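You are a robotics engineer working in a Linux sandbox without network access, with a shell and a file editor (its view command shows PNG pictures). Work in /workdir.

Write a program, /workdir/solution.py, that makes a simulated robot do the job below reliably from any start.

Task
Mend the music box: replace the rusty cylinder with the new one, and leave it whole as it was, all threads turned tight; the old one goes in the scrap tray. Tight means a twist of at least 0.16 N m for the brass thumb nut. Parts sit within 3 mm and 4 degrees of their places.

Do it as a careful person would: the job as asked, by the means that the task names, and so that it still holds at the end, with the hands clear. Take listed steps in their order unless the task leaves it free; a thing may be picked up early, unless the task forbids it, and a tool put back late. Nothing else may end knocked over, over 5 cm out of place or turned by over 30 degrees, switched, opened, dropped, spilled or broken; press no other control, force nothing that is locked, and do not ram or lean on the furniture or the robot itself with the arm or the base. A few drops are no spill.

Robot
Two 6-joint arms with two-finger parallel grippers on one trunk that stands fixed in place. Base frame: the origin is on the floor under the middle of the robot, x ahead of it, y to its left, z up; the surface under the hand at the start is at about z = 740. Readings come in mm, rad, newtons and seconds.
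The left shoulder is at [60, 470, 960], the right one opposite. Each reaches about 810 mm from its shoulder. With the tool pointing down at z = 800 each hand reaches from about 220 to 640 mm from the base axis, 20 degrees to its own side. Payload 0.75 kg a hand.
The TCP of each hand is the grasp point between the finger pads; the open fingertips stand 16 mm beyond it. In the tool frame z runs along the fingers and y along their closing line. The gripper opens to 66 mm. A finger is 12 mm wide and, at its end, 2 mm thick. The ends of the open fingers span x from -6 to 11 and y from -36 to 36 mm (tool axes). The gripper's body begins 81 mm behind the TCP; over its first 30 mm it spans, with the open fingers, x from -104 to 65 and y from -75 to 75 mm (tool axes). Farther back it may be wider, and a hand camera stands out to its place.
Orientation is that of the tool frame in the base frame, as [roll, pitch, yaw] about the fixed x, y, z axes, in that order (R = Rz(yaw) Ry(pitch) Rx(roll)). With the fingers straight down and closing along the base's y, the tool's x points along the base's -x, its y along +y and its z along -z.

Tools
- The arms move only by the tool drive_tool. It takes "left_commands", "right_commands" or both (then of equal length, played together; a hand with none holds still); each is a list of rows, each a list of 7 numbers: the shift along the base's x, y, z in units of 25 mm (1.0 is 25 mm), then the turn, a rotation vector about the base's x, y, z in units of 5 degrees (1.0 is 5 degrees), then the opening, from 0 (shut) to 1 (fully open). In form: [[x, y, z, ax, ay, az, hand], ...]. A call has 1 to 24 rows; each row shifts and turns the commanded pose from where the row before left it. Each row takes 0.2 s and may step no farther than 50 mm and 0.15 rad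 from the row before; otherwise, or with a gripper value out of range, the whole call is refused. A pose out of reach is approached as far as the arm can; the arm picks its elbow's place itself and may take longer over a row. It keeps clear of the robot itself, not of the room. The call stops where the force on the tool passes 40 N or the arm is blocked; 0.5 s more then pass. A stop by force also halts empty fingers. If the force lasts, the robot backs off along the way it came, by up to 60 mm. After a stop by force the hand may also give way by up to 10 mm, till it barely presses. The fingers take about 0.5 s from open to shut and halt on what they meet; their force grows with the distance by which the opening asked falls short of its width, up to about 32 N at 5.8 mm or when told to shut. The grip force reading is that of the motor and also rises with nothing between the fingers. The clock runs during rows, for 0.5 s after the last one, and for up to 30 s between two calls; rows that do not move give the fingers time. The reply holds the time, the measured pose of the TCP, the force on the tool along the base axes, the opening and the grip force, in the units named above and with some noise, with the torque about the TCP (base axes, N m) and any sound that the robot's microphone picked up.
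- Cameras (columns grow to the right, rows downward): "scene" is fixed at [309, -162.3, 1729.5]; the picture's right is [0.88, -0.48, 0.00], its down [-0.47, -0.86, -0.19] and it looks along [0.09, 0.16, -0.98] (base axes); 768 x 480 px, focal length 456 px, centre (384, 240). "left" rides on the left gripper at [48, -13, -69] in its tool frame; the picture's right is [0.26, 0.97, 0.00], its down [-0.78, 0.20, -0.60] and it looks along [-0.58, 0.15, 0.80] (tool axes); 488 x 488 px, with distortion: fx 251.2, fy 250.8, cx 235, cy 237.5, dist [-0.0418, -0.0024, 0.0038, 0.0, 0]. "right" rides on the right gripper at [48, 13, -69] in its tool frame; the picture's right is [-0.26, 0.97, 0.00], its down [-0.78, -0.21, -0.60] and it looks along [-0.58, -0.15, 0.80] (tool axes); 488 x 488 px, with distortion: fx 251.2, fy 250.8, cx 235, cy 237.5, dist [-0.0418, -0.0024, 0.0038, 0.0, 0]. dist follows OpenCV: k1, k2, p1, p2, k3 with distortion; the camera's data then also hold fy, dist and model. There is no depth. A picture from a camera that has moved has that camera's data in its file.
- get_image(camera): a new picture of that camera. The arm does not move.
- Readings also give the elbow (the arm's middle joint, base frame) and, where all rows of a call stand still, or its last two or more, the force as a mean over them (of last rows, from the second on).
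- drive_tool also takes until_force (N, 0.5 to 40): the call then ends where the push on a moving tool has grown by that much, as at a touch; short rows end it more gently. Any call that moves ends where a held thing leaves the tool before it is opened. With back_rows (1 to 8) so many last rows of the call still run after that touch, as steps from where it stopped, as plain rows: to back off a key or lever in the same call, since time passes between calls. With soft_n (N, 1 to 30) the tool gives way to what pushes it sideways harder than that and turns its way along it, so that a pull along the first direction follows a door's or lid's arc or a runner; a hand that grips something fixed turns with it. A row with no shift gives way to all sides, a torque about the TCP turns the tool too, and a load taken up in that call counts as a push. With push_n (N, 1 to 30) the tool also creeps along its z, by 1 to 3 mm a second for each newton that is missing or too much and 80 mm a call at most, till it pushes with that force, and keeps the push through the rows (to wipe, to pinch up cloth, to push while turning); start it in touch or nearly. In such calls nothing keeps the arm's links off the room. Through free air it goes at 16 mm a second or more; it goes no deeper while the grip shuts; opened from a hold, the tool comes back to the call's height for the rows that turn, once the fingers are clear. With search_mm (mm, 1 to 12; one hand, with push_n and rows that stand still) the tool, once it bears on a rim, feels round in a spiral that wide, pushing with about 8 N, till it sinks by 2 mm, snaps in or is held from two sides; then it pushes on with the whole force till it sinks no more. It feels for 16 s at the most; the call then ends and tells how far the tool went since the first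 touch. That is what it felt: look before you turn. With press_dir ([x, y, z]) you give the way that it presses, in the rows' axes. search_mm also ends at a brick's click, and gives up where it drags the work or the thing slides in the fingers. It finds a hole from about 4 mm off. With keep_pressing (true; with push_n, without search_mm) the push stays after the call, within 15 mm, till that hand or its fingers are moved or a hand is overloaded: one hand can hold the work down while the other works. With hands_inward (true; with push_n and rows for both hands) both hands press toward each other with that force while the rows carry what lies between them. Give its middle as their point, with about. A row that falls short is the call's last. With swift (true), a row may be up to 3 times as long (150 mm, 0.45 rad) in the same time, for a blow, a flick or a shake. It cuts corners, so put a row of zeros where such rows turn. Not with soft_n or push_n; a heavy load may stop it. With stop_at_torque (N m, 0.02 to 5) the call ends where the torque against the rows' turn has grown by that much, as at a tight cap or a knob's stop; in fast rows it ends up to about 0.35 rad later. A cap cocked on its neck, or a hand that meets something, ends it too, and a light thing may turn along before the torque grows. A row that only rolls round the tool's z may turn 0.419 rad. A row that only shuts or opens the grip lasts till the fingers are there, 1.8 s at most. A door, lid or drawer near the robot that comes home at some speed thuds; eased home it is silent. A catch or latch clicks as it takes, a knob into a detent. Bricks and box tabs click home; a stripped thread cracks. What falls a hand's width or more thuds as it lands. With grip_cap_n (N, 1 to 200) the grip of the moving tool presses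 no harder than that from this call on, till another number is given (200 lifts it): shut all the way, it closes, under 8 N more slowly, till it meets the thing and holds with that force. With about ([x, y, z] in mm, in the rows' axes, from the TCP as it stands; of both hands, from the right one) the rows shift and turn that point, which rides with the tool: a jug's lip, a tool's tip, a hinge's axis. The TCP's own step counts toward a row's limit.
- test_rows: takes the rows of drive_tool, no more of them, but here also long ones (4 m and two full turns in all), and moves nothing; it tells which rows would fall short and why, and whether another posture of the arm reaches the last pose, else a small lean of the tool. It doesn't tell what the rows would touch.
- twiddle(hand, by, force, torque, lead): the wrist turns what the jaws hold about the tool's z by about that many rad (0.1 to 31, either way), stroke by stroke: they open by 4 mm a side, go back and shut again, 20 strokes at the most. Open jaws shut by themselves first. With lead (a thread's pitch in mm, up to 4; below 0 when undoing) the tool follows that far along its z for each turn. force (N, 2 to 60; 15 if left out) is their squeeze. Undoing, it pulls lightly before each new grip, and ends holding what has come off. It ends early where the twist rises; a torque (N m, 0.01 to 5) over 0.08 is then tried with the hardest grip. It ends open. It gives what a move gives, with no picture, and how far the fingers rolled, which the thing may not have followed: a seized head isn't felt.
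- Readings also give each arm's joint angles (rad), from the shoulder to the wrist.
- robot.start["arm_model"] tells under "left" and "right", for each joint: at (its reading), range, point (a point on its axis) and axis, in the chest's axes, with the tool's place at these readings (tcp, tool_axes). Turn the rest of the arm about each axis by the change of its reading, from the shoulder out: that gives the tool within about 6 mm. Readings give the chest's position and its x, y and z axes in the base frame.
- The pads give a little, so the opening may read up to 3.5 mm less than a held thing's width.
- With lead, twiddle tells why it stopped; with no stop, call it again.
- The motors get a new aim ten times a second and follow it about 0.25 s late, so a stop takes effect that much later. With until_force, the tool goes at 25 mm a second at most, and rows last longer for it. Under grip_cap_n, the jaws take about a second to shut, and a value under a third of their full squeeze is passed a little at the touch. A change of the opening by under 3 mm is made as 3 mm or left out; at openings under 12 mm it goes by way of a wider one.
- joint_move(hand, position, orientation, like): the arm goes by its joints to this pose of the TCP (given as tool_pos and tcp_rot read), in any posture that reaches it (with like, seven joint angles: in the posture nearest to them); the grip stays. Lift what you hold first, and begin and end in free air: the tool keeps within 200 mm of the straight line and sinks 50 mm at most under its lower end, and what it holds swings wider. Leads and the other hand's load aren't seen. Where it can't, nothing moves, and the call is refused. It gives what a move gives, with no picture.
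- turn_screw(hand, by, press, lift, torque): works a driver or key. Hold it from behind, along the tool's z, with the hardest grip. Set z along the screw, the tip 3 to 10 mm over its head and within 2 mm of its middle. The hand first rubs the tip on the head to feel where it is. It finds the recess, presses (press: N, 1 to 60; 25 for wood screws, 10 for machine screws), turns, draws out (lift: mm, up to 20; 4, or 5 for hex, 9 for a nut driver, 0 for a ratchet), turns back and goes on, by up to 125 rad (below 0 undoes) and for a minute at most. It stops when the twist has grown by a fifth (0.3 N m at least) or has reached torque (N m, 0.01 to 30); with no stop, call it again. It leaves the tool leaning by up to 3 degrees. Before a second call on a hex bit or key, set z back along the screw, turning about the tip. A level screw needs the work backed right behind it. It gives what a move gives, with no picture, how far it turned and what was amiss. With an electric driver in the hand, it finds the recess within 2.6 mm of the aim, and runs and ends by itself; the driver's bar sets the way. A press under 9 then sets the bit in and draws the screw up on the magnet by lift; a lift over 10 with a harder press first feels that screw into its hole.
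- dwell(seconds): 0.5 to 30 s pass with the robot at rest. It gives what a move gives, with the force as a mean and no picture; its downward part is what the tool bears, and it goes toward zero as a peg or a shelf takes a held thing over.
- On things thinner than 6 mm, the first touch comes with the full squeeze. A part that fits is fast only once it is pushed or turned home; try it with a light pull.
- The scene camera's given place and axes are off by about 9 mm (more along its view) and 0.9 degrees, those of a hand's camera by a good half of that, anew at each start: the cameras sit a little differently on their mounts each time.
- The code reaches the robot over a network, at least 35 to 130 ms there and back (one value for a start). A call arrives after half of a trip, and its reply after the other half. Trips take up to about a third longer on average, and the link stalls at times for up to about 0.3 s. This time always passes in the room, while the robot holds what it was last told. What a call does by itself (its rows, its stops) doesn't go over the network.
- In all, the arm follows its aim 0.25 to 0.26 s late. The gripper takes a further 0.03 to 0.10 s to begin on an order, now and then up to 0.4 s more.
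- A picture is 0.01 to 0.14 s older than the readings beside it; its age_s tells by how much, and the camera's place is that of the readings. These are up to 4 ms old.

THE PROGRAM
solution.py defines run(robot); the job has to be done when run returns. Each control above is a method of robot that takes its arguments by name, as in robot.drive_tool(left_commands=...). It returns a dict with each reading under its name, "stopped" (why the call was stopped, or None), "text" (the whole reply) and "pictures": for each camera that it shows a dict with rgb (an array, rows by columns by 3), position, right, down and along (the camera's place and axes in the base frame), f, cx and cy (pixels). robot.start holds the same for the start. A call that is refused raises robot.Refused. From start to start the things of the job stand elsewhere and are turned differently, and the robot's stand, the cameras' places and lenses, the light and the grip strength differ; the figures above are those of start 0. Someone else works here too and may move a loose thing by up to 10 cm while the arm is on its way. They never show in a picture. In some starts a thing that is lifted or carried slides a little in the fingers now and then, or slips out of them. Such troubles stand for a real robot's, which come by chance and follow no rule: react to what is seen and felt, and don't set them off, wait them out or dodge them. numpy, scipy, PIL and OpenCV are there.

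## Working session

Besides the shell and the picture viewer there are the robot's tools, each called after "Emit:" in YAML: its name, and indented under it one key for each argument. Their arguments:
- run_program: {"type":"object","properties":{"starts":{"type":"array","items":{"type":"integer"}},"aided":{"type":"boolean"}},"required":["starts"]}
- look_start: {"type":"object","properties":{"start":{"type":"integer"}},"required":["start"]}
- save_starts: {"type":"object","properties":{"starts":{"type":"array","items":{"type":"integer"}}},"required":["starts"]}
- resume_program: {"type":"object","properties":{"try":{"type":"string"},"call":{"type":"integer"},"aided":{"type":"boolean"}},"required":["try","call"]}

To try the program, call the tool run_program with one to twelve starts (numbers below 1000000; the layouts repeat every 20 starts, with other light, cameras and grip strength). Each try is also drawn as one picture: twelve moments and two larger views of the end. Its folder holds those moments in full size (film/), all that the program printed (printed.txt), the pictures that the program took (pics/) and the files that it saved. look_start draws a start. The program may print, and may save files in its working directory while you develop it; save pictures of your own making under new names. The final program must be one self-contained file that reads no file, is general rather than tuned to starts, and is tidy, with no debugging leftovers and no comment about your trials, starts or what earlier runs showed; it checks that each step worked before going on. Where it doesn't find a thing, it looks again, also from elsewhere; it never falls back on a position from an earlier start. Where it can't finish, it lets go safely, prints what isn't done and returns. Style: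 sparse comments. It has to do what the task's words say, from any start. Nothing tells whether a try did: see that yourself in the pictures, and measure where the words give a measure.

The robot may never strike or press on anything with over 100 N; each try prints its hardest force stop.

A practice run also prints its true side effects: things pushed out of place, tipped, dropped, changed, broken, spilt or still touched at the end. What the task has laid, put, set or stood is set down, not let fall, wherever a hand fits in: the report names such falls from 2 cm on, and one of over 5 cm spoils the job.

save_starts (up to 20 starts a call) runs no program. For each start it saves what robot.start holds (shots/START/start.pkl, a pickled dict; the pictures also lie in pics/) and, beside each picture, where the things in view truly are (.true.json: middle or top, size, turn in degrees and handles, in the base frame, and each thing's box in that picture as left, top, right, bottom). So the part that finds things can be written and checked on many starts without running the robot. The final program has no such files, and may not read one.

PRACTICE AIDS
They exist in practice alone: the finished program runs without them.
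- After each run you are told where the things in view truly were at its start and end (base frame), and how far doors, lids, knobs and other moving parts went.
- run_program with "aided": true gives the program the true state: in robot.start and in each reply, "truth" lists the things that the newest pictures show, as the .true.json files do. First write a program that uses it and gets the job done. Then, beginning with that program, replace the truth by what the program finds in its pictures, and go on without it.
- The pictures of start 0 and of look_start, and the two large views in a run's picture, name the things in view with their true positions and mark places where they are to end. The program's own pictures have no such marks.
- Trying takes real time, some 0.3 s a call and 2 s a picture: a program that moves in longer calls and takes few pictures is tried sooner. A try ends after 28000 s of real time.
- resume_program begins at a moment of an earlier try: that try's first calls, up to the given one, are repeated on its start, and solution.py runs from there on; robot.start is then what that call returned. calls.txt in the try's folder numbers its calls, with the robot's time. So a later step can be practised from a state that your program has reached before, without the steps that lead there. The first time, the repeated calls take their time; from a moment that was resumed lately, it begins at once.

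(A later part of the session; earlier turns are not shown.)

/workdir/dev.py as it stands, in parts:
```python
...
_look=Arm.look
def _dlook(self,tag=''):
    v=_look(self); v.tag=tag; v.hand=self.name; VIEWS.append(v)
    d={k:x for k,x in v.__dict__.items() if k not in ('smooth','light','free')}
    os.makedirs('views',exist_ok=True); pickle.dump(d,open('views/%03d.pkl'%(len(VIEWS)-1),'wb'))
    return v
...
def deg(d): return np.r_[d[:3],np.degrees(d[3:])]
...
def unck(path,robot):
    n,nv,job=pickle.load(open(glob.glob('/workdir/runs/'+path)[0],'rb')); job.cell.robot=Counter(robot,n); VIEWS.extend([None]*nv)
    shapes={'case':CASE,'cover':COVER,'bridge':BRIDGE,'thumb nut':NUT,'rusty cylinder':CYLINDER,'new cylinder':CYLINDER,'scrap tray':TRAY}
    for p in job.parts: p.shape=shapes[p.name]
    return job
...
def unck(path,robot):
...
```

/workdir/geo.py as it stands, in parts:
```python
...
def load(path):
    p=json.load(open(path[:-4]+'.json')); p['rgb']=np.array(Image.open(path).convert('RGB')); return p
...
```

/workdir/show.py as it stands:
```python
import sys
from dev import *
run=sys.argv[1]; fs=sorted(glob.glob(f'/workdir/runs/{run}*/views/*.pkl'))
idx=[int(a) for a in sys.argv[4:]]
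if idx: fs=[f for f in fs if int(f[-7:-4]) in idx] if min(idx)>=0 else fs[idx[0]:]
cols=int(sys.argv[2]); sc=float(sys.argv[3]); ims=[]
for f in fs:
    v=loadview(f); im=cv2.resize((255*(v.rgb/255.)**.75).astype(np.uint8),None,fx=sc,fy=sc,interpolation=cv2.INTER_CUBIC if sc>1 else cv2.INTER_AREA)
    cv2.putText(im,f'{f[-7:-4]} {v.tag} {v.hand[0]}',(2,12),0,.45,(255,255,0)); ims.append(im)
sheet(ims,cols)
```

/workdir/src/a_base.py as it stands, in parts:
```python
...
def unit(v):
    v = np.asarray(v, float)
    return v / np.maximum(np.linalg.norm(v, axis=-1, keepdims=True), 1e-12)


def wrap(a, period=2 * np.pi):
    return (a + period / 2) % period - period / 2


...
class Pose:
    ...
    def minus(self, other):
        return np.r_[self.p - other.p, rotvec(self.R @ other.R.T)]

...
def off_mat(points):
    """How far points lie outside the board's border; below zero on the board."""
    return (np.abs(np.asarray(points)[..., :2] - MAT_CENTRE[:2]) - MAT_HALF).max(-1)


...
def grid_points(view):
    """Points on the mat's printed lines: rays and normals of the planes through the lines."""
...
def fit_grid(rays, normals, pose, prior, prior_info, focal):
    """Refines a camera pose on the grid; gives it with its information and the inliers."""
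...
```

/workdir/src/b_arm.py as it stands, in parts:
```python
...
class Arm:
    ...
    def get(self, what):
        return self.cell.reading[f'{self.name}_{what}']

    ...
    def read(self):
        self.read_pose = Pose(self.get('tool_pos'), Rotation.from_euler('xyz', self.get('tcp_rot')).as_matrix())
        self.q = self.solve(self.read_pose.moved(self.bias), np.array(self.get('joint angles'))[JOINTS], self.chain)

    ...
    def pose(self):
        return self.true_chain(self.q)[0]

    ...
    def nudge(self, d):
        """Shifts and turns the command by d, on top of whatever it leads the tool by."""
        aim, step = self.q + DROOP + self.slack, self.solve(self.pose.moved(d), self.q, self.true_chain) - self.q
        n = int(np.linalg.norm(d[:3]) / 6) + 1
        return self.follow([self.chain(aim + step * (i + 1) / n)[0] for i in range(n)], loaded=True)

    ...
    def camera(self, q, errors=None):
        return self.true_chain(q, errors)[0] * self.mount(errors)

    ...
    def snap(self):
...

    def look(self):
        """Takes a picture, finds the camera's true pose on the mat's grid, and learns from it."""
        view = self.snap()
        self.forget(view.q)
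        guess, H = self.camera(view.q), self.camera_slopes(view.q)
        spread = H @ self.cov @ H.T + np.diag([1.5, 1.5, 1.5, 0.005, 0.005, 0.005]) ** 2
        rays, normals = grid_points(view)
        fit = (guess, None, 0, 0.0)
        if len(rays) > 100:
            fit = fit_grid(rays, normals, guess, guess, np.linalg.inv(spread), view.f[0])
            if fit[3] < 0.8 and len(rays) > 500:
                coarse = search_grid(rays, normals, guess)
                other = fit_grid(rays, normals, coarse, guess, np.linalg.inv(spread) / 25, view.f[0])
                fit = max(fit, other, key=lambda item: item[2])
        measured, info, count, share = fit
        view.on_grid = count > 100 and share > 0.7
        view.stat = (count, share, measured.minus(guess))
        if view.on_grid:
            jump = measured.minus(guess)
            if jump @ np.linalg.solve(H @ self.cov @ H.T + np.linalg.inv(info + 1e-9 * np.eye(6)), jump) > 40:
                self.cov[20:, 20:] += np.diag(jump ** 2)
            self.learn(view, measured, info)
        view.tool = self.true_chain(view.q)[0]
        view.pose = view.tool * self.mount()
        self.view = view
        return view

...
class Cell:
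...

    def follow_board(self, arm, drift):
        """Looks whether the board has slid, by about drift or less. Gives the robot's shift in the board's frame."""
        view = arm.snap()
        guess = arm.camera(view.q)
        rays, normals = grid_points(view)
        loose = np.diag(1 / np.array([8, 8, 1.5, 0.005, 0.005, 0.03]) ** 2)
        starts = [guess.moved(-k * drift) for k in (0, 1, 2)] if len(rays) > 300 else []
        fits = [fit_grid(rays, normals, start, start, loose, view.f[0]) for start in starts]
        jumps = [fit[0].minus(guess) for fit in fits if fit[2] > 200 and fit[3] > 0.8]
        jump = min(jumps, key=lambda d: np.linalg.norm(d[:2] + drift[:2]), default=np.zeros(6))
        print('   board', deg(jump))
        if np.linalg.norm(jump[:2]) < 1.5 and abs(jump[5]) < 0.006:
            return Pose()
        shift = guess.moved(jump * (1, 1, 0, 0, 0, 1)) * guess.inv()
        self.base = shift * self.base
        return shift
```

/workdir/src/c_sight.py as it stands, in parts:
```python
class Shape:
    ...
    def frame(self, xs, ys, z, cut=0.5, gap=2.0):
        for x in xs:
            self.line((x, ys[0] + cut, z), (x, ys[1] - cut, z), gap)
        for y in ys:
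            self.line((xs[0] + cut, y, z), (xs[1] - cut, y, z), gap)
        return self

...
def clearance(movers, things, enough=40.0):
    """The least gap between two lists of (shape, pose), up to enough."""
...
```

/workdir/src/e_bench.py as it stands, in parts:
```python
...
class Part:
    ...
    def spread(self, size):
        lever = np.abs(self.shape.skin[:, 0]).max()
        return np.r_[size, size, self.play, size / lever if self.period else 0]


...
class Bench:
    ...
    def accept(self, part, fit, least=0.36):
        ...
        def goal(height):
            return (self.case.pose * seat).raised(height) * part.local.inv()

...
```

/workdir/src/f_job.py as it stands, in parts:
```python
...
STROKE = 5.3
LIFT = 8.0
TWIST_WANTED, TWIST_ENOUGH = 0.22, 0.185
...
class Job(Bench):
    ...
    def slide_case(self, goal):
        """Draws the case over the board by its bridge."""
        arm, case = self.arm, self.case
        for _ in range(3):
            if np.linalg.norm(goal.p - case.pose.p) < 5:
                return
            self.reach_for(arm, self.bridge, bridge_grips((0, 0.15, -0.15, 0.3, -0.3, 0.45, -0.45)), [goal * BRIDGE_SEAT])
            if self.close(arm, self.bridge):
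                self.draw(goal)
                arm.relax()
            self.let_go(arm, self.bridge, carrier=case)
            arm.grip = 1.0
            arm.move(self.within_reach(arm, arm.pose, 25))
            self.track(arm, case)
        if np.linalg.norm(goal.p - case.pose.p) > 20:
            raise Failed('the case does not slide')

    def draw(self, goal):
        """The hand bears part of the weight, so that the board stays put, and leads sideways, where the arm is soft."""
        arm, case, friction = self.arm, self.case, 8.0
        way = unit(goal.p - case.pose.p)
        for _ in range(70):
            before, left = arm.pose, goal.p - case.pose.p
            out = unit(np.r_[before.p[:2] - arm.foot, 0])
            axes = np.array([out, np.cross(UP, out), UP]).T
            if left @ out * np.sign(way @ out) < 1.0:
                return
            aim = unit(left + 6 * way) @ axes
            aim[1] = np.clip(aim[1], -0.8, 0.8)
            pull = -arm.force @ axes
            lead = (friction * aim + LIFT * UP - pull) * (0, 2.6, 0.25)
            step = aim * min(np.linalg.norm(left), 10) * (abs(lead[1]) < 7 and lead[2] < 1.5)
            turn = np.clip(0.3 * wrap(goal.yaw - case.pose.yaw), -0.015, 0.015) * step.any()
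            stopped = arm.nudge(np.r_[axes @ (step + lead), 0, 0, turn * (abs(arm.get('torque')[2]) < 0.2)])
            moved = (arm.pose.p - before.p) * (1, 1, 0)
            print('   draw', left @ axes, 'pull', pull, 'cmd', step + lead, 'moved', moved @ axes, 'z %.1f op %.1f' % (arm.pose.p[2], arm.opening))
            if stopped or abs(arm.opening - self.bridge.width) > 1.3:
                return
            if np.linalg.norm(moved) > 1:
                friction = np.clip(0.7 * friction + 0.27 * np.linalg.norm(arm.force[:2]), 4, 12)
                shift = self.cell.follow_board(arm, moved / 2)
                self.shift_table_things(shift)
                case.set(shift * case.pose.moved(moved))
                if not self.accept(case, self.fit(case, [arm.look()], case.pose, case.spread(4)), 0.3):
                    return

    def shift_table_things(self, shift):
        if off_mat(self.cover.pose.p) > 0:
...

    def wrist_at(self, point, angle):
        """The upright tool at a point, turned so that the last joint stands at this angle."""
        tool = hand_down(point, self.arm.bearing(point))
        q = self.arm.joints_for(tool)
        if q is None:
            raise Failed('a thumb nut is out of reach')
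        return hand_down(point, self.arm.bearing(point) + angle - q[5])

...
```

```bash
cd /workdir && grep 'draw\|====\|let_go' runs/026_start118/printed.txt | cut -c1-150 | head -100; grep board runs/026_start118/printed.txt | awk '{printf "%s %s %s %s|", $2,$3,$4,$NF}'
```

```text
   draw [ 66.07 -82.46   0.  ] pull [-0.52 -0.84 -6.4 ] cmd [  0.   -14.05   3.6 ] moved [-0.26 -0.21  0.  ] z 847.1 op 11.5
   draw [ 66.11 -82.43   0.  ] pull [-2.82 -4.73  3.7 ] cmd [  6.26 -11.74   1.07] moved [ 0.4  -0.57  0.  ] z 846.9 op 11.5
   draw [ 66.22 -82.34   0.  ] pull [ 9.18 -7.52  1.5 ] cmd [0.   3.35 1.62] moved [0.02 0.04 0.  ] z 846.9 op 11.5
   draw [ 66.22 -82.35   0.  ] pull [ 8.92 -6.61  1.1 ] cmd [0.   0.98 1.73] moved [ 0.06 -0.08  0.  ] z 846.9 op 11.5
   draw [ 66.23 -82.33   0.  ] pull [ 6.9  -7.03  2.8 ] cmd [ 6.27 -5.73  1.3 ] moved [ 0.86 -0.11  0.  ] z 847.4 op 11.5
   draw [ 66.25 -82.32   0.  ] pull [12.89 -8.85  1.5 ] cmd [0.   6.8  1.62] moved [ 0.27 -0.02  0.  ] z 847.5 op 11.5
   draw [ 66.26 -82.31   0.  ] pull [11.52 -4.57  5.3 ] cmd [  6.27 -12.11   0.68] moved [  7.23 -12.07   0.  ] z 847.1 op 11.5
   draw [ 59.96 -67.99   0.  ] pull [ 9.87 -5.05  7.7 ] cmd [  6.61 -11.15   0.07] moved [ 5.91 -8.99  0.  ] z 847.6 op 11.5
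   draw [ 54.17 -54.81   0.  ] pull [ 5.43 -5.41  8.6 ] cmd [ 7.   -8.08 -0.15] moved [ 3.25 -1.73  0.  ] z 848.3 op 11.5
   draw [ 53.3  -54.26   0.  ] pull [15.71 -6.45  1.7 ] cmd [ 0.   -2.3   1.57] moved [ 2.58 -6.67  0.  ] z 847.8 op 11.7
   draw [ 49.01 -42.87   0.  ] pull [ 6.79 -4.41  9.3 ] cmd [  7.47 -11.35  -0.33] moved [  7.57 -12.35   0.  ] z 847.7 op 11.5
   draw [ 42.63 -31.15   0.  ] pull [ 5.61 -4.29  9.7 ] cmd [ 7.98 -8.15 -0.42] moved [ 5.55 -5.99  0.  ] z 847.9 op 11.5
   draw [ 36.65 -23.68   0.  ] pull [ 9.52 -4.95  6.1 ] cmd [ 8.26 -5.66  0.48] moved [ 7.32 -8.13  0.  ] z 848.0 op 11.5
   draw [ 29.3 -15.2   0. ] pull [ 6.24 -4.06  7.9 ] cmd [ 8.67 -5.03  0.02] moved [ 8.41 -4.61  0.  ] z 848.9 op 11.5
   draw [ 23.23 -12.18   0.  ] pull [14.96 -5.82  2.7 ] cmd [ 8.61 -3.25  1.32] moved [7.94 0.73 0.  ] z 850.1 op 11.5
   draw [ 18.1  -13.55   0.  ] pull [17.85 -7.41  1.2 ] cmd [ 0.   -0.02  1.7 ] moved [ 0.5 -0.3  0. ] z 850.0 op 11.5
   draw [ 18.1  -13.54   0.  ] pull [17.79 -7.19  2.  ] cmd [ 0.   -0.59  1.5 ] moved [ 0.14 -0.    0.  ] z 850.1 op 11.5
   draw [ 18.1  -13.54   0.  ] pull [15.66 -7.37  5.5 ] cmd [ 7.86 -6.29  0.62] moved [8.3  0.79 0.  ] z 850.8 op 12.1
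   draw [ 10.86 -16.01   0.  ] pull [15.47 -9.33  6.2 ] cmd [ 6.02 -8.63  0.45] moved [ 5.85 -3.02  0.  ] z 850.4 op 11.9
   draw [  5.67 -14.04   0.  ] pull [15.42 -8.38  7.1 ] cmd [  4.84 -11.16   0.23] moved [  5.01 -25.29   0.  ] z 848.9 op 11.9
 > let_go l bridge
   draw [-6.79 -0.2   0.  ] pull [ 2.05 -0.19  0.4 ] cmd [-0.   -0.11  1.9 ] moved [-0.  0.  0.] z 845.4 op 11.5
   draw [-6.79 -0.2   0.  ] pull [-1.63  0.05  1.6 ] cmd [-0.   -0.73  1.6 ] moved [-0.07 -0.07  0.  ] z 845.4 op 11.5
   draw [-6.79 -0.2   0.  ] pull [-2.54 -0.31  4.5 ] cmd [-6.79  0.02  0.88] moved [-0.62  0.08  0.  ] z 845.5 op 11.5
   draw [-6.79 -0.19  0.  ] pull [-16.9    0.01   0.3 ] cmd [ 0.   -0.61  1.93] moved [-0.07 -0.07  0.  ] z 845.5 op 11.5
   draw [-6.79 -0.2   0.  ] pull [-16.83   0.08   2.7 ] cmd [-6.79 -0.99  1.33] moved [-8.98  0.98  0.  ] z 845.4 op 11.5
 > let_go l bridge
===== [-1.13  2.17 -0.    0.    0.   -0.45] [-436.45   40.06   -0.  ]
   draw [-79.63  66.25   0.  ] pull [-1.48 -0.65 -7.8 ] cmd [-0.   15.    3.95] moved [-0.1   0.16  0.  ] z 844.9 op 11.5
   draw [-79.61  66.28   0.  ] pull [-2.36  2.45  0.5 ] cmd [-0.    6.93  1.88] moved [-0.07  0.15  0.  ] z 844.8 op 11.5
   draw [-79.59  66.3    0.  ] pull [-7.26  4.74  0.1 ] cmd [0.   0.99 1.98] moved [0. 0. 0.] z 844.9 op 11.5
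   draw [-79.59  66.31   0.  ] pull [-6.56  5.45  3.6 ] cmd [-7.68  5.54  1.1 ] moved [-4.85  2.52  0.  ] z 844.9 op 11.5
   draw [-74.6   64.24   0.  ] pull [-15.8    6.64   3.2 ] cmd [-7.58  6.6   1.2 ] moved [-8.98  6.51  0.  ] z 845.1 op 11.5
   draw [-64.67  58.73   0.  ] pull [-13.81   6.06   4.1 ] cmd [-7.41 10.55  0.98] moved [-5.01  2.86  0.  ] z 845.2 op 11.5
   draw [-59.38  55.84   0.  ] pull [-15.66   7.52   3.8 ] cmd [-7.3   8.6   1.05] moved [-12.09  12.83   0.  ] z 845.1 op 11.5
   draw [-45.91  44.17   0.  ] pull [-10.67   7.04   3.  ] cmd [-7.22  9.94  1.25] moved [-5.65  7.23  0.  ] z 845.3 op 11.5
   draw [-39.39  37.68   0.  ] pull [-11.69   8.47   7.4 ] cmd [-7.23  6.46  0.15] moved [-6.9   7.49  0.  ] z 845.3 op 11.5
   draw [-32.09  30.69   0.  ] pull [-13.     7.28   6.2 ] cmd [-7.21  9.6   0.45] moved [-8.15  9.7   0.  ] z 845.5 op 11.5
   draw [-23.72  21.65   0.  ] pull [-11.9    7.68   6.1 ] cmd [-7.32  8.09  0.48] moved [-8.54 10.73  0.  ] z 845.3 op 11.5
   draw [-15.11  11.47   0.  ] pull [-9.75  6.59  7.4 ] cmd [-7.71  8.43  0.15] moved [-6.6   7.69  0.  ] z 845.6 op 11.5
   draw [-8.4   3.84  0.  ] pull [-11.39   6.93   5.6 ] cmd [-7.67  4.08  0.6 ] moved [-9.68 10.09  0.  ] z 845.9 op 11.5
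 > let_go l bridge
   draw [ 1.33 -6.85  0.  ] pull [-0.37 -0.51 -6.9 ] cmd [  0.   -15.31   3.73] moved [-0.23 -0.23  0.  ] z 847.5 op 11.5
   draw [ 1.34 -6.84  0.  ] pull [-2.04 -5.9  -1.9 ] cmd [ 0.   -1.3   2.48] moved [-0.14  0.05  0.  ] z 847.6 op 11.5
   draw [ 1.34 -6.84  0.  ] pull [-4.89 -5.36  7.6 ] cmd [ 1.34 -8.28  0.1 ] moved [-1.13 -1.18  0.  ] z 847.7 op 11.5
   draw [ 2.52 -5.75  0.  ] pull [-0.23 -7.7   8.7 ] cmd [ 1.9  -0.98 -0.17] moved [0.01 0.09 0.  ] z 847.5 op 11.5
   draw [ 2.52 -5.75  0.  ] pull [ 2.68 -8.31  7.6 ] cmd [1.9 0.6 0.1] moved [0.14 0.02 0.  ] z 847.5 op 11.5
   draw [ 2.52 -5.75  0.  ] pull [ 3.51 -7.58  5.5 ] cmd [ 1.9  -1.28  0.63] moved [ 0.27 -0.08  0.  ] z 847.5 op 11.5
   draw [ 2.52 -5.75  0.  ] pull [ 7.53 -8.87  3.7 ] cmd [0.   7.09 1.08] moved [ 0.1  -0.13  0.  ] z 847.3 op 11.5
   draw [ 2.53 -5.75  0.  ] pull [ 6.64 -5.07  5.5 ] cmd [ 1.9  -7.81  0.63] moved [ 0.06 -0.08  0.  ] z 847.3 op 11.5
   draw [ 2.53 -5.75  0.  ] pull [ 8.71 -7.76  4.7 ] cmd [ 1.9  -0.81  0.83] moved [ 0.2  -0.07  0.  ] z 847.4 op 11.5
   draw [ 2.53 -5.75  0.  ] pull [10.65 -8.21  6.4 ] cmd [1.9  0.36 0.4 ] moved [ 0.98 -0.08  0.  ] z 847.6 op 11.5
   draw [ 2.53 -5.75  0.  ] pull [12.27 -7.9   3.6 ] cmd [ 1.9  -0.46  1.1 ] moved [ 0.61 -0.14  0.  ] z 847.9 op 11.5
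   draw [ 2.53 -5.75  0.  ] pull [13.97 -8.52  2.8 ] cmd [1.91 1.16 1.3 ] moved [ 3.74 -9.2   0.  ] z 847.6 op 11.5
 > let_go l bridge
   draw [-3.51  5.78  0.  ] pull [ 3.65 -0.47 -0.3 ] cmd [-0.   17.87  2.08] moved [0.15 0.23 0.  ] z 847.0 op 11.5
   draw [-3.51  5.79  0.  ] pull [1.75 5.26 2.7 ] cmd [-3.51  8.37  1.33] moved [0.   0.21 0.  ] z 846.9 op 11.5
   draw [-3.5   5.79  0.  ] pull [-6.18  8.37  0.8 ] cmd [ 0.   -5.11  1.8 ] moved [ 0. -0.  0.] z 846.9 op 11.5
   draw [-3.5   5.79  0.  ] pull [-7.77  7.65  0.6 ] cmd [ 0.   -3.24  1.85] moved [-0.08 -0.08  0.  ] z 847.0 op 11.5
   draw [-3.5   5.79  0.  ] pull [-7.24  6.79  4.8 ] cmd [-3.5  4.4  0.8] moved [-0.2  0.1  0. ] z 847.0 op 11.5
   draw [-3.5   5.79  0.  ] pull [-12.92   6.46   3.4 ] cmd [-3.5   5.25  1.15] moved [-4.83  4.11  0.  ] z 846.9 op 11.5
 > let_go l bridge
===== [-2.37 -0.18 -0.    0.    0.   -0.97] [-436.45   40.06   -0.  ]
   draw [71.7  -1.44  0.  ] pull [ 0.  -0.5 -2.6] cmd [0.   0.88 2.65] moved [0. 0. 0.] z 846.3 op 11.5
   draw [71.7  -1.44  0.  ] pull [-0.38 -0.16  1.1 ] cmd [0.   0.   1.73] moved [-0.08 -0.05  0.  ] z 846.3 op 11.5
   draw [71.7  -1.43  0.  ] pull [-3.22 -0.06  6.  ] cmd [10.   -0.46  0.5 ] moved [1.05 0.12 0.  ] z 846.6 op 11.5
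   draw [71.62 -1.52  0.  ] pull [13.64  0.05 -0.7 ] cmd [ 0.   -0.64  2.18] moved [ 0.07 -0.21  0.  ] z 846.4 op 11.5
   draw [71.62 -1.49  0.  ] pull [10.48 -0.08  2.9 ] cmd [10.   -0.49  1.28] moved [ 4.24 -0.18  0.  ] z 847.7 op 11.5
   draw [70.38 -0.65  0.  ] pull [17.74  0.28 -2.  ] cmd [ 0.   -1.02  2.5 ] moved [ 0.35 -0.25  0.  ] z 848.1 op 11.5
   draw [70.38 -0.61  0.  ] pull [14.98 -0.05  2.6 ] cmd [10.   -0.25  1.35] moved [11.64 -1.19  0.  ] z 847.8 op 11.5
   draw [57.14  0.38  0.  ] pull [12.37 -1.38  6.6 ] cmd [10.    3.76  0.35] moved [11.04 -0.03  0.  ] z 847.9 op 11.5
   draw [45.85  0.39  0.  ] pull [10.39  1.88  9.3 ] cmd [10.   -4.69 -0.32] moved [ 7.94 -0.11  0.  ] z 848.3 op 11.5
   draw [38.38  0.85  0.  ] pull [14.28 -0.42  5.1 ] cmd [10.    1.75  0.73] moved [11.17 -0.05  0.  ] z 848.4 op 11.5
   draw [26.92  1.04  0.  ] pull [14.16  0.25  5.5 ] cmd [10.    0.5   0.63] moved [ 8.24 -0.06  0.  ] z 848.6 op 11.5
   draw [18.93  1.16  0.  ] pull [12.84  0.5   8.7 ] cmd [ 9.99  0.41 -0.17] moved [10.62  0.25  0.  ] z 848.4 op 11.5
   draw [8.34 1.24 0.  ] pull [13.36 -0.35  6.5 ] cmd [8.4  4.02 0.38] moved [8.69 0.63 0.  ] z 848.6 op 11.5
 > let_go l bridge
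===== [-0.7   0.61 -0.    0.    0.   -0.19] [-436.45   40.06   -0.  ]
   draw [-69.06   3.07   0.  ] pull [-3.31 -0.77 -5.9 ] cmd [-0.    2.92  3.48] moved [-0.08 -0.06  0.  ] z 847.0 op 11.5
   draw [-69.06   3.06   0.  ] pull [-2.04  1.84 -1.  ] cmd [-0.   -3.87  2.25] moved [-0.08 -0.05  0.  ] z 847.1 op 11.5
   draw [-69.06   3.05   0.  ] pull [-3.64  0.49  3.7 ] cmd [-9.99  0.09  1.08] moved [-4.81  0.21  0.  ] z 848.0 op 11.5
   draw [-64.71   3.25   0.  ] pull [-16.63  -0.63   1.5 ] cmd [0.   2.95 1.63] moved [-0.14  0.1   0.  ] z 847.7 op 11.5
   draw [-64.71   3.26   0.  ] pull [-17.16  -0.27   2.2 ] cmd [-9.99  2.52  1.45] moved [-10.97   0.51   0.  ] z 847.4 op 11.5
   draw [-53.59   2.55   0.  ] pull [-16.57   0.95   2.6 ] cmd [-9.99 -0.58  1.35] moved [-10.84   1.05   0.  ] z 847.4 op 11.5
   draw [-42.43   1.77   0.  ] pull [-14.9    0.11   3.9 ] cmd [-9.99  1.46  1.03] moved [-10.85   0.42   0.  ] z 847.3 op 11.5
   draw [-31.65   1.06   0.  ] pull [-13.51   1.94   4.3 ] cmd [-9.99 -3.56  0.93] moved [-11.09   0.22   0.  ] z 847.4 op 11.5
   draw [-20.35   0.83   0.  ] pull [-14.14  -0.04   6.1 ] cmd [-9.99  1.86  0.48] moved [-9.22  0.93  0.  ] z 847.4 op 11.5
   draw [-11.35   0.18   0.  ] pull [-14.42   0.53   6.7 ] cmd [-10.    -0.21   0.33] moved [-9.84 -0.06  0.  ] z 847.6 op 11.5
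   draw [-1.56 -0.07  0.  ] pull [-12.42   0.03   5.8 ] cmd [-1.57  0.92  0.55] moved [-0.9  -0.09  0.  ] z 848.0 op 11.5
   draw [-1.56 -0.07  0.  ] pull [-14.88   0.8    7.8 ] cmd [-1.57 -1.09  0.05] moved [-0.76  0.17  0.  ] z 848.4 op 11.5
   draw [-1.56 -0.07  0.  ] pull [-15.16   0.34   7.6 ] cmd [-1.57  0.11  0.1 ] moved [-2.16  0.41  0.  ] z 847.8 op 11.5
 > let_go l bridge
===== [-0.98  1.06 -0.    0.    0.    0.21] [-436.45   40.06   -0.  ]
[ 0.38 0.4 -0.07]|[ 0.59 0.84 0.07]|[0.29 0.1 0.21 0.02]|[ 0.26 0.38 0.04]|[-0.09 -0.35 0.03 0.05]|[-0.35 0.3 -0.22 0.06]|[0.22 0.63 0.19 0.14]|[-0.07 0.18 0.23 -0.02]|[ 0.04 0.25 ]|[ 0.06 0.84 -0.01]|[ 0.21 1.77 -0.02]|[12.49 6.64 0.18 -0.82]|[ 0.75 0.08 -0.07]|[ 0.38 0.24 -0.06]|[-0.01 -0.26 0.12 -0.04]|[ 0.14 0.14 -0.02]|[ 0.37 -0.05 0.01]|[ 0.36 0.32 ]|[ 0.45 0.28 -0.02]|[ 0.22 0.03 -0.06]|[ 0.34 0.01 ]|[ 0.31 -0.39 -0.03]|[ 0.05 -0.01 ]|[ 0.8 0.18 -0.02]|[0.51 1.09 0.16 0.02]|[ 0.05 -0.15 -0.02]|[ 0.2 0.2 -0.04]|[ 0.04 0.07 -0.01]|[ 0.07 0.24 -0.03]|[ 0.05 0.01 -0.04]|[-0.18 0.2 -0.01 -0.05]|[-0.03 0.24 -0.2 -0.01]|[-0.06 0.08 0.17 -0.01]|[-0.03 0.04 -0.07 -0.03]|[-0.56 0.05 0.15 -0.02]|[ 0.39 -0.24 -0.03]|[-0.09 0.05 0.14 -0.02]|[ 0.38 -0.08 -0.02]|[ 0.06 0.07 -0.02]|[ 0.43 0.02 -0.02]|[ 0.13 0.14 -0.02]|[ 0.32 -0.02 -0.02]|[ 0.27 0.11 -0.03]|
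```

```bash
cd /workdir && python3 - <<'EOF'
from dev import *
import pickle
n,nv,j=pickle.load(open('runs/024_start118/ck_on1.pkl','rb'))
c0=j.case.pose; print(c0.p,np.degrees(c0.yaw))
for t in (0.5,0.6,0.7,0.75,0.8,0.9,1.0):
    print(t,clearance([(CASE,c0*Pose((75*t,75*t,0)))],[(FITTINGS,Pose())]))
EOF
grep -n 'look v' runs/026_start118/printed.txt | sed -n 8,16p | cut -c1-80; python3 show.py 026 4 0.6 112 113 114 115 116 117 118 119
```

```text
[-46.12 265.12 746.  ] -130.77777983093475
0.5 33.69763549761478
0.6 23.989586717155788
0.7 13.411771323342293
0.75 11.236973070598467
0.8 9.06217481785464
0.9 3.3568176786110513
1.0 -3.802364502385217
61:  look v110 grid 2787 0.97 [-0.36 -0.18 -0.25 -0.   -0.02  0.01]
66:  look v111 grid 2809 0.99 [0.12 0.01 0.13 0.02 0.03 0.02]
71:  look v112 grid 2835 0.99 [ 0.04  0.2   0.19  0.02 -0.01 -0.02]
76:  look v113 grid 2911 0.99 [ 0.06  0.25 -0.12  0.   -0.02  0.  ]
85:  look v114 grid 2973 0.99 [ 0.01  0.93 -0.3  -0.01 -0.01 -0.02]
90:  look v115 grid 3090 0.99 [-0.19  0.11  0.02 -0.01  0.02  0.  ]
95:  look v116 grid 3029 0.99 [ 2.65  2.49  0.08  0.04 -0.02 -0.26]
102:  look v117 grid 3992 0.98 [ 0.54  1.26  0.04  0.02 -0.06 -0.13]
107:  look v118 grid 3924 0.99 [ 0.65  0.75  0.14 -0.01 -0.03 -0.11]
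```

View /workdir/v/o1.png

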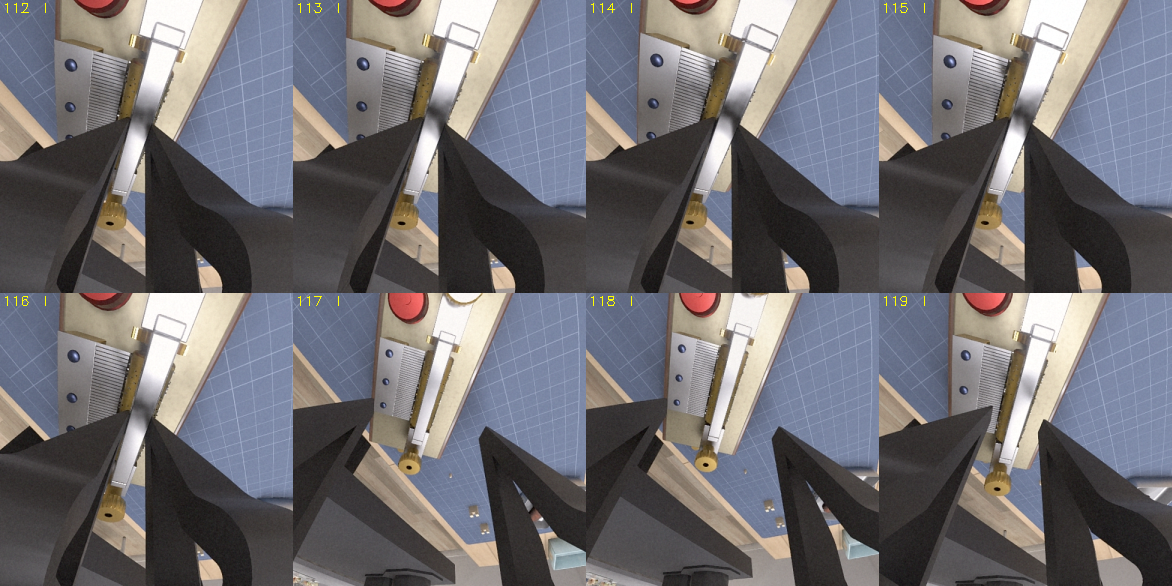

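```bash
cd /workdir && python3 - <<'EOF'
p='src/f_job.py'; s=open(p).read()
i=s.index('    def draw('); k=s.index('    def wrist_at(')
s=s[:i]+'''    def draw(self, goal):
        """The hand bears half the weight, so that the board stays put, and leads sideways, where the arm is soft."""
        arm, case, level = self.arm, self.case, self.arm.pose.p[2]
        way = unit(goal.p - case.pose.p)
        for _ in range(90):
            before, left = arm.pose, goal.p - case.pose.p
            out = unit(np.r_[before.p[:2] - arm.foot, 0])
            axes = np.array([out, np.cross(UP, out), UP]).T
            if left @ out * np.sign(way @ out) < 1.0:
                return
            aim, pull = unit(left + 8 * way) @ axes, -arm.force @ axes
            lead = (6.5 * aim + LIFT * UP - pull) * (0, 2.2, 0.2)
            lead[2] = min(lead[2], level + 3.5 - before.p[2])
            step = aim * min(np.linalg.norm(left), 8) * (abs(lead[1]) < 7 and lead[2] < 1.2)
            turn = np.clip(0.3 * wrap(goal.yaw - case.pose.yaw), -0.012, 0.012) * step.any()
            stopped = arm.nudge(np.r_[axes @ (step + lead), 0, 0, turn * (abs(arm.get('torque')[2]) < 0.2)])
            moved = (arm.pose.p - before.p) * (1, 1, 0)
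            print('   draw', left @ axes, 'pull', pull, 'cmd', step + lead, 'moved', moved @ axes, 'z %.1f op %.1f' % (arm.pose.p[2], arm.opening))
            if stopped or abs(arm.opening - self.bridge.width) > 1.3:
                return
            if np.linalg.norm(moved) > 1:
                view = arm.snap()
                shift = self.cell.follow_board(arm, view, moved)
                if off_mat(self.cover.pose.p) > 0:
                    self.cover.set(shift * self.cover.pose)
                case.set(shift * case.pose.moved(moved))
                if not self.accept(case, self.fit(case, [arm.look(view)], case.pose, case.spread(4)), 0.3):
                    return

'''+s[k:]
s=s.replace('LIFT = 8.0','LIFT = 11.5')
s=s.replace('''            if np.linalg.norm(goal.p - case.pose.p) < 5:
                return
            self.reach_for''','''            if np.linalg.norm(goal.p - case.pose.p) < 10:
                return
            self.reach_for''')
open(p,'w').write(s)
p='src/b_arm.py'; s=open(p).read()
i=s.index('    def follow_board(')
s=s[:i]+'''    def follow_board(self, arm, view, moved):
        """Finds how much of a hand's move the board has made with it. Gives the robot's shift in the board's frame."""
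        guess = arm.camera(view.q)
        rays, normals = grid_points(view)
        loose = np.diag(1 / np.array([8, 8, 1.5, 0.005, 0.005, 0.03]) ** 2)
        trail = -moved * np.linspace(0, 1, int(np.linalg.norm(moved) / 4) + 2)[:, None]
        fits = [fit_grid(rays, normals, guess.moved(d), guess.moved(d), loose, view.f[0]) for d in trail[::2]]
        jumps = [fit[0].minus(guess) for fit in fits if fit[2] > 200 and fit[3] > 0.8]
        jump = min(jumps, key=lambda d: np.linalg.norm(d[:3] - trail, axis=1).min() + np.linalg.norm(d) / 10,
                   default=np.zeros(6))
        print('   board', deg(jump))
        if np.linalg.norm(jump[:2]) < 1.5 and abs(jump[5]) < 0.006:
            return Pose()
        shift = guess.moved(jump * (1, 1, 0, 0, 0, 1)) * guess.inv()
        self.base = shift * self.base
        return shift
'''
s=s.replace('''    def look(self):
        """Takes a picture, finds the camera's true pose on the mat's grid, and learns from it."""
        view = self.snap()
''','''    def look(self, view=None):
        """Takes a picture, finds the camera's true pose on the mat's grid, and learns from it."""
        view = view or self.snap()
''')
open(p,'w').write(s)
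s=open('dev.py').read()
s=s.replace('''def _dlook(self,tag=''):
    v=_look(self); v.tag=tag;''','''def _dlook(self,view=None):
    v=_look(self,view); v.tag='';''')
open('dev.py','w').write(s)
EOF
cat > solution.py <<'EOF'
import sys; sys.path.insert(0,'/workdir')
from dev import *
def run(robot):
    j=unck('024*/ck_on1.pkl',robot); a=j.arm
    c0=j.case.pose
    for g in (c0*Pose((55,75,0)),c0,j.home,c0):
        j.slide_case(g); print('=====',deg(j.case.pose.minus(g)),j.cell.base.p)
EOF
```

```text
(no output)
```

Emit:
resume_program:
  try: "024_start118"
  call: 764
  aided: true

```text
start 118: the program ran to its end; ended at 1124 s after 228 calls; force stops 0; side effects: none; picture: runs/027_start118/film.png
truly, at the start (base frame, mm): walnut music box case middle [474.0, 114.0, 788.0], turned -132.0 degrees; new cylinder middle [372.0, -260.0, 767.0], turned -90.0 degrees; steel bridge middle [489.0, 113.0, 830.0], turned -132.0 degrees; glazed cover middle [481.0, 121.0, 832.0], turned -132.0 degrees; brass thumb nut middle [544.0, 175.0, 836.0], turned -132.0 degrees; brass thumb nut middle [435.0, 52.0, 836.0], turned -132.0 degrees; rusty cylinder middle [489.0, 114.0, 815.0], turned -132.0 degrees; scrap tray top [531.0, -241.0, 750.0], turned -118.0 degrees; blue craft board middle [451.0, -20.0, 755.0], turned -90.0 degrees; scrap tray middle [531.0, -241.0, 759.0], turned -118.0 degrees; music box leaflet middle [769.0, 45.0, 873.0], turned -95.0 degrees
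truly, at the end (base frame, mm): walnut music box case middle [394.0, 228.0, 788.0], turned -131.0 degrees; new cylinder middle [410.0, 229.0, 815.0], turned -131.0 degrees; steel bridge middle [410.0, 227.0, 830.0], turned -130.0 degrees; glazed cover middle [470.0, 494.0, 787.0], turned -178.0 degrees; brass thumb nut middle [464.0, 290.0, 836.0], turned 103.0 degrees; brass thumb nut middle [357.0, 166.0, 836.0], turned 94.0 degrees; rusty cylinder middle [527.0, -243.0, 765.0], turned -119.0 degrees; scrap tray top [530.0, -241.0, 750.0], turned -118.0 degrees; blue craft board middle [450.0, -19.0, 755.0], turned -90.0 degrees; scrap tray middle [530.0, -241.0, 759.0], turned -118.0 degrees; music box leaflet middle [769.0, 45.0, 873.0], turned -95.0 degrees
] z 846.8 op 11.5
   board [ 0.21  0.02  0.1  -0.03  0.02 -0.01]
  look v174 grid 2836 0.98 [ 0.23  0.01  0.09 -0.03  0.02 -0.01]
   fit v174 case     s4.0 share 0.51 n 197 d   0.2   0.4   0.0 |   0.0   0.0  -1.4
  c980 t1116 l n2 p  -29.1  238.9  847.0 tilt 2.1 q5 -1.76 op 11.5 F   8.4  -9.3 -12.6 Tz  0.00 
   draw [-22.96  12.6    0.  ] pull [-11.91   2.58  13.  ] cmd [-7.15  4.35 -0.3 ] moved [-6.57  2.86  0.  ] z 847.0 op 11.5
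   board [-0.06  0.07  0.01 -0.02 -0.01 -0.  ]
  look v175 grid 2834 0.98 [-0.03  0.06  0.02 -0.02 -0.01 -0.01]
   fit v175 case     s4.0 share 0.52 n 198 d   0.1  -0.2   0.0 |   0.0   0.0   0.0
  c982 t1117 l n2 p  -32.5  245.3  846.9 tilt 2.2 q5 -1.77 op 11.5 F   7.2  -9.8 -13.2 Tz  0.05 
   draw [-16.54   9.95   0.  ] pull [-12.25   2.65  12.6 ] cmd [-7.07  4.62 -0.22] moved [-6.63  3.26  0.  ] z 846.9 op 11.5
   board [ 0.06  0.04 -0.27 -0.04  0.03 -0.01]
  look v176 grid 2720 0.97 [ 0.08  0.03 -0.27 -0.04  0.03 -0.01]
   fit v176 case     s4.0 share 0.52 n 195 d   0.1   0.0   0.0 |   0.0   0.0   0.0
  c984 t1118 l n2 p  -35.7  252.0  847.1 tilt 2.1 q5 -1.78 op 11.5 F   8.7  -9.5 -11.8 Tz -0.01 
   draw [-9.93  6.67  0.  ] pull [-11.54   3.84  13.2 ] cmd [-7.02  2.25 -0.34] moved [-6.61  3.45  0.  ] z 847.1 op 11.5
   board [ 0.13  0.18 -0.08 -0.02  0.03  0.02]
  look v177 grid 2745 0.98 [ 0.15  0.17 -0.09 -0.02  0.03  0.02]
   fit v177 case     s4.0 share 0.51 n 196 d  -0.1  -0.1   0.0 |   0.0   0.0  -0.2
  c986 t1119 l n1 p  -38.5  257.0  846.8 tilt 2.1 q5 -1.79 op 11.5 F   6.8  -8.2 -11.8 Tz  0.01 
   draw [-3.24  3.4   0.  ] pull [-12.57   2.83  11.8 ] cmd [-4.04  3.44 -0.06] moved [-5.02  2.74  0.  ] z 846.8 op 11.5
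   board [ 0.07 -0.26  0.04  0.03  0.04 -0.02]
  look v178 grid 2792 0.99 [ 0.09 -0.25  0.03  0.02  0.04 -0.02]
   fit v178 case     s4.0 share 0.51 n 197 d   0.2  -0.1   0.0 |   0.0   0.0  -0.0
  c988 t1120 l n1 p  -38.4  256.8  847.0 tilt 2.0 q5 -1.79 op 11.5 F   5.3  -3.1  -2.9 Tz -0.03 
 > let_go l bridge
  c989 t1121 l n1 p  -38.9  257.1  846.9 tilt 2.1 q5 -1.79 op 29.5 F   3.5  -1.1  -1.0 Tz  0.04 
  c990 t1123 l n5 p  -39.2  259.0  883.3 tilt 2.5 q5 -1.79 op 29.5 F  -1.1  -0.8  -1.6 Tz  0.01 
  c991 t1124 l n2 p  -38.3  258.2  906.7 tilt 2.2 q5 -1.79 op 65.5 F   0.2  -1.2  -2.7 Tz -0.02 
  look v179 grid 3636 1.00 [ 0.19 -0.08 -0.33  0.01 -0.01 -0.  ]
   fit v179 case     s4.0 share 0.56 n 392 d  -0.2  -0.4   0.0 |   0.0   0.0  -0.1
===== [-1.84  0.03  0.    0.    0.   -0.37] [-446.97   25.17    0.  ]
```

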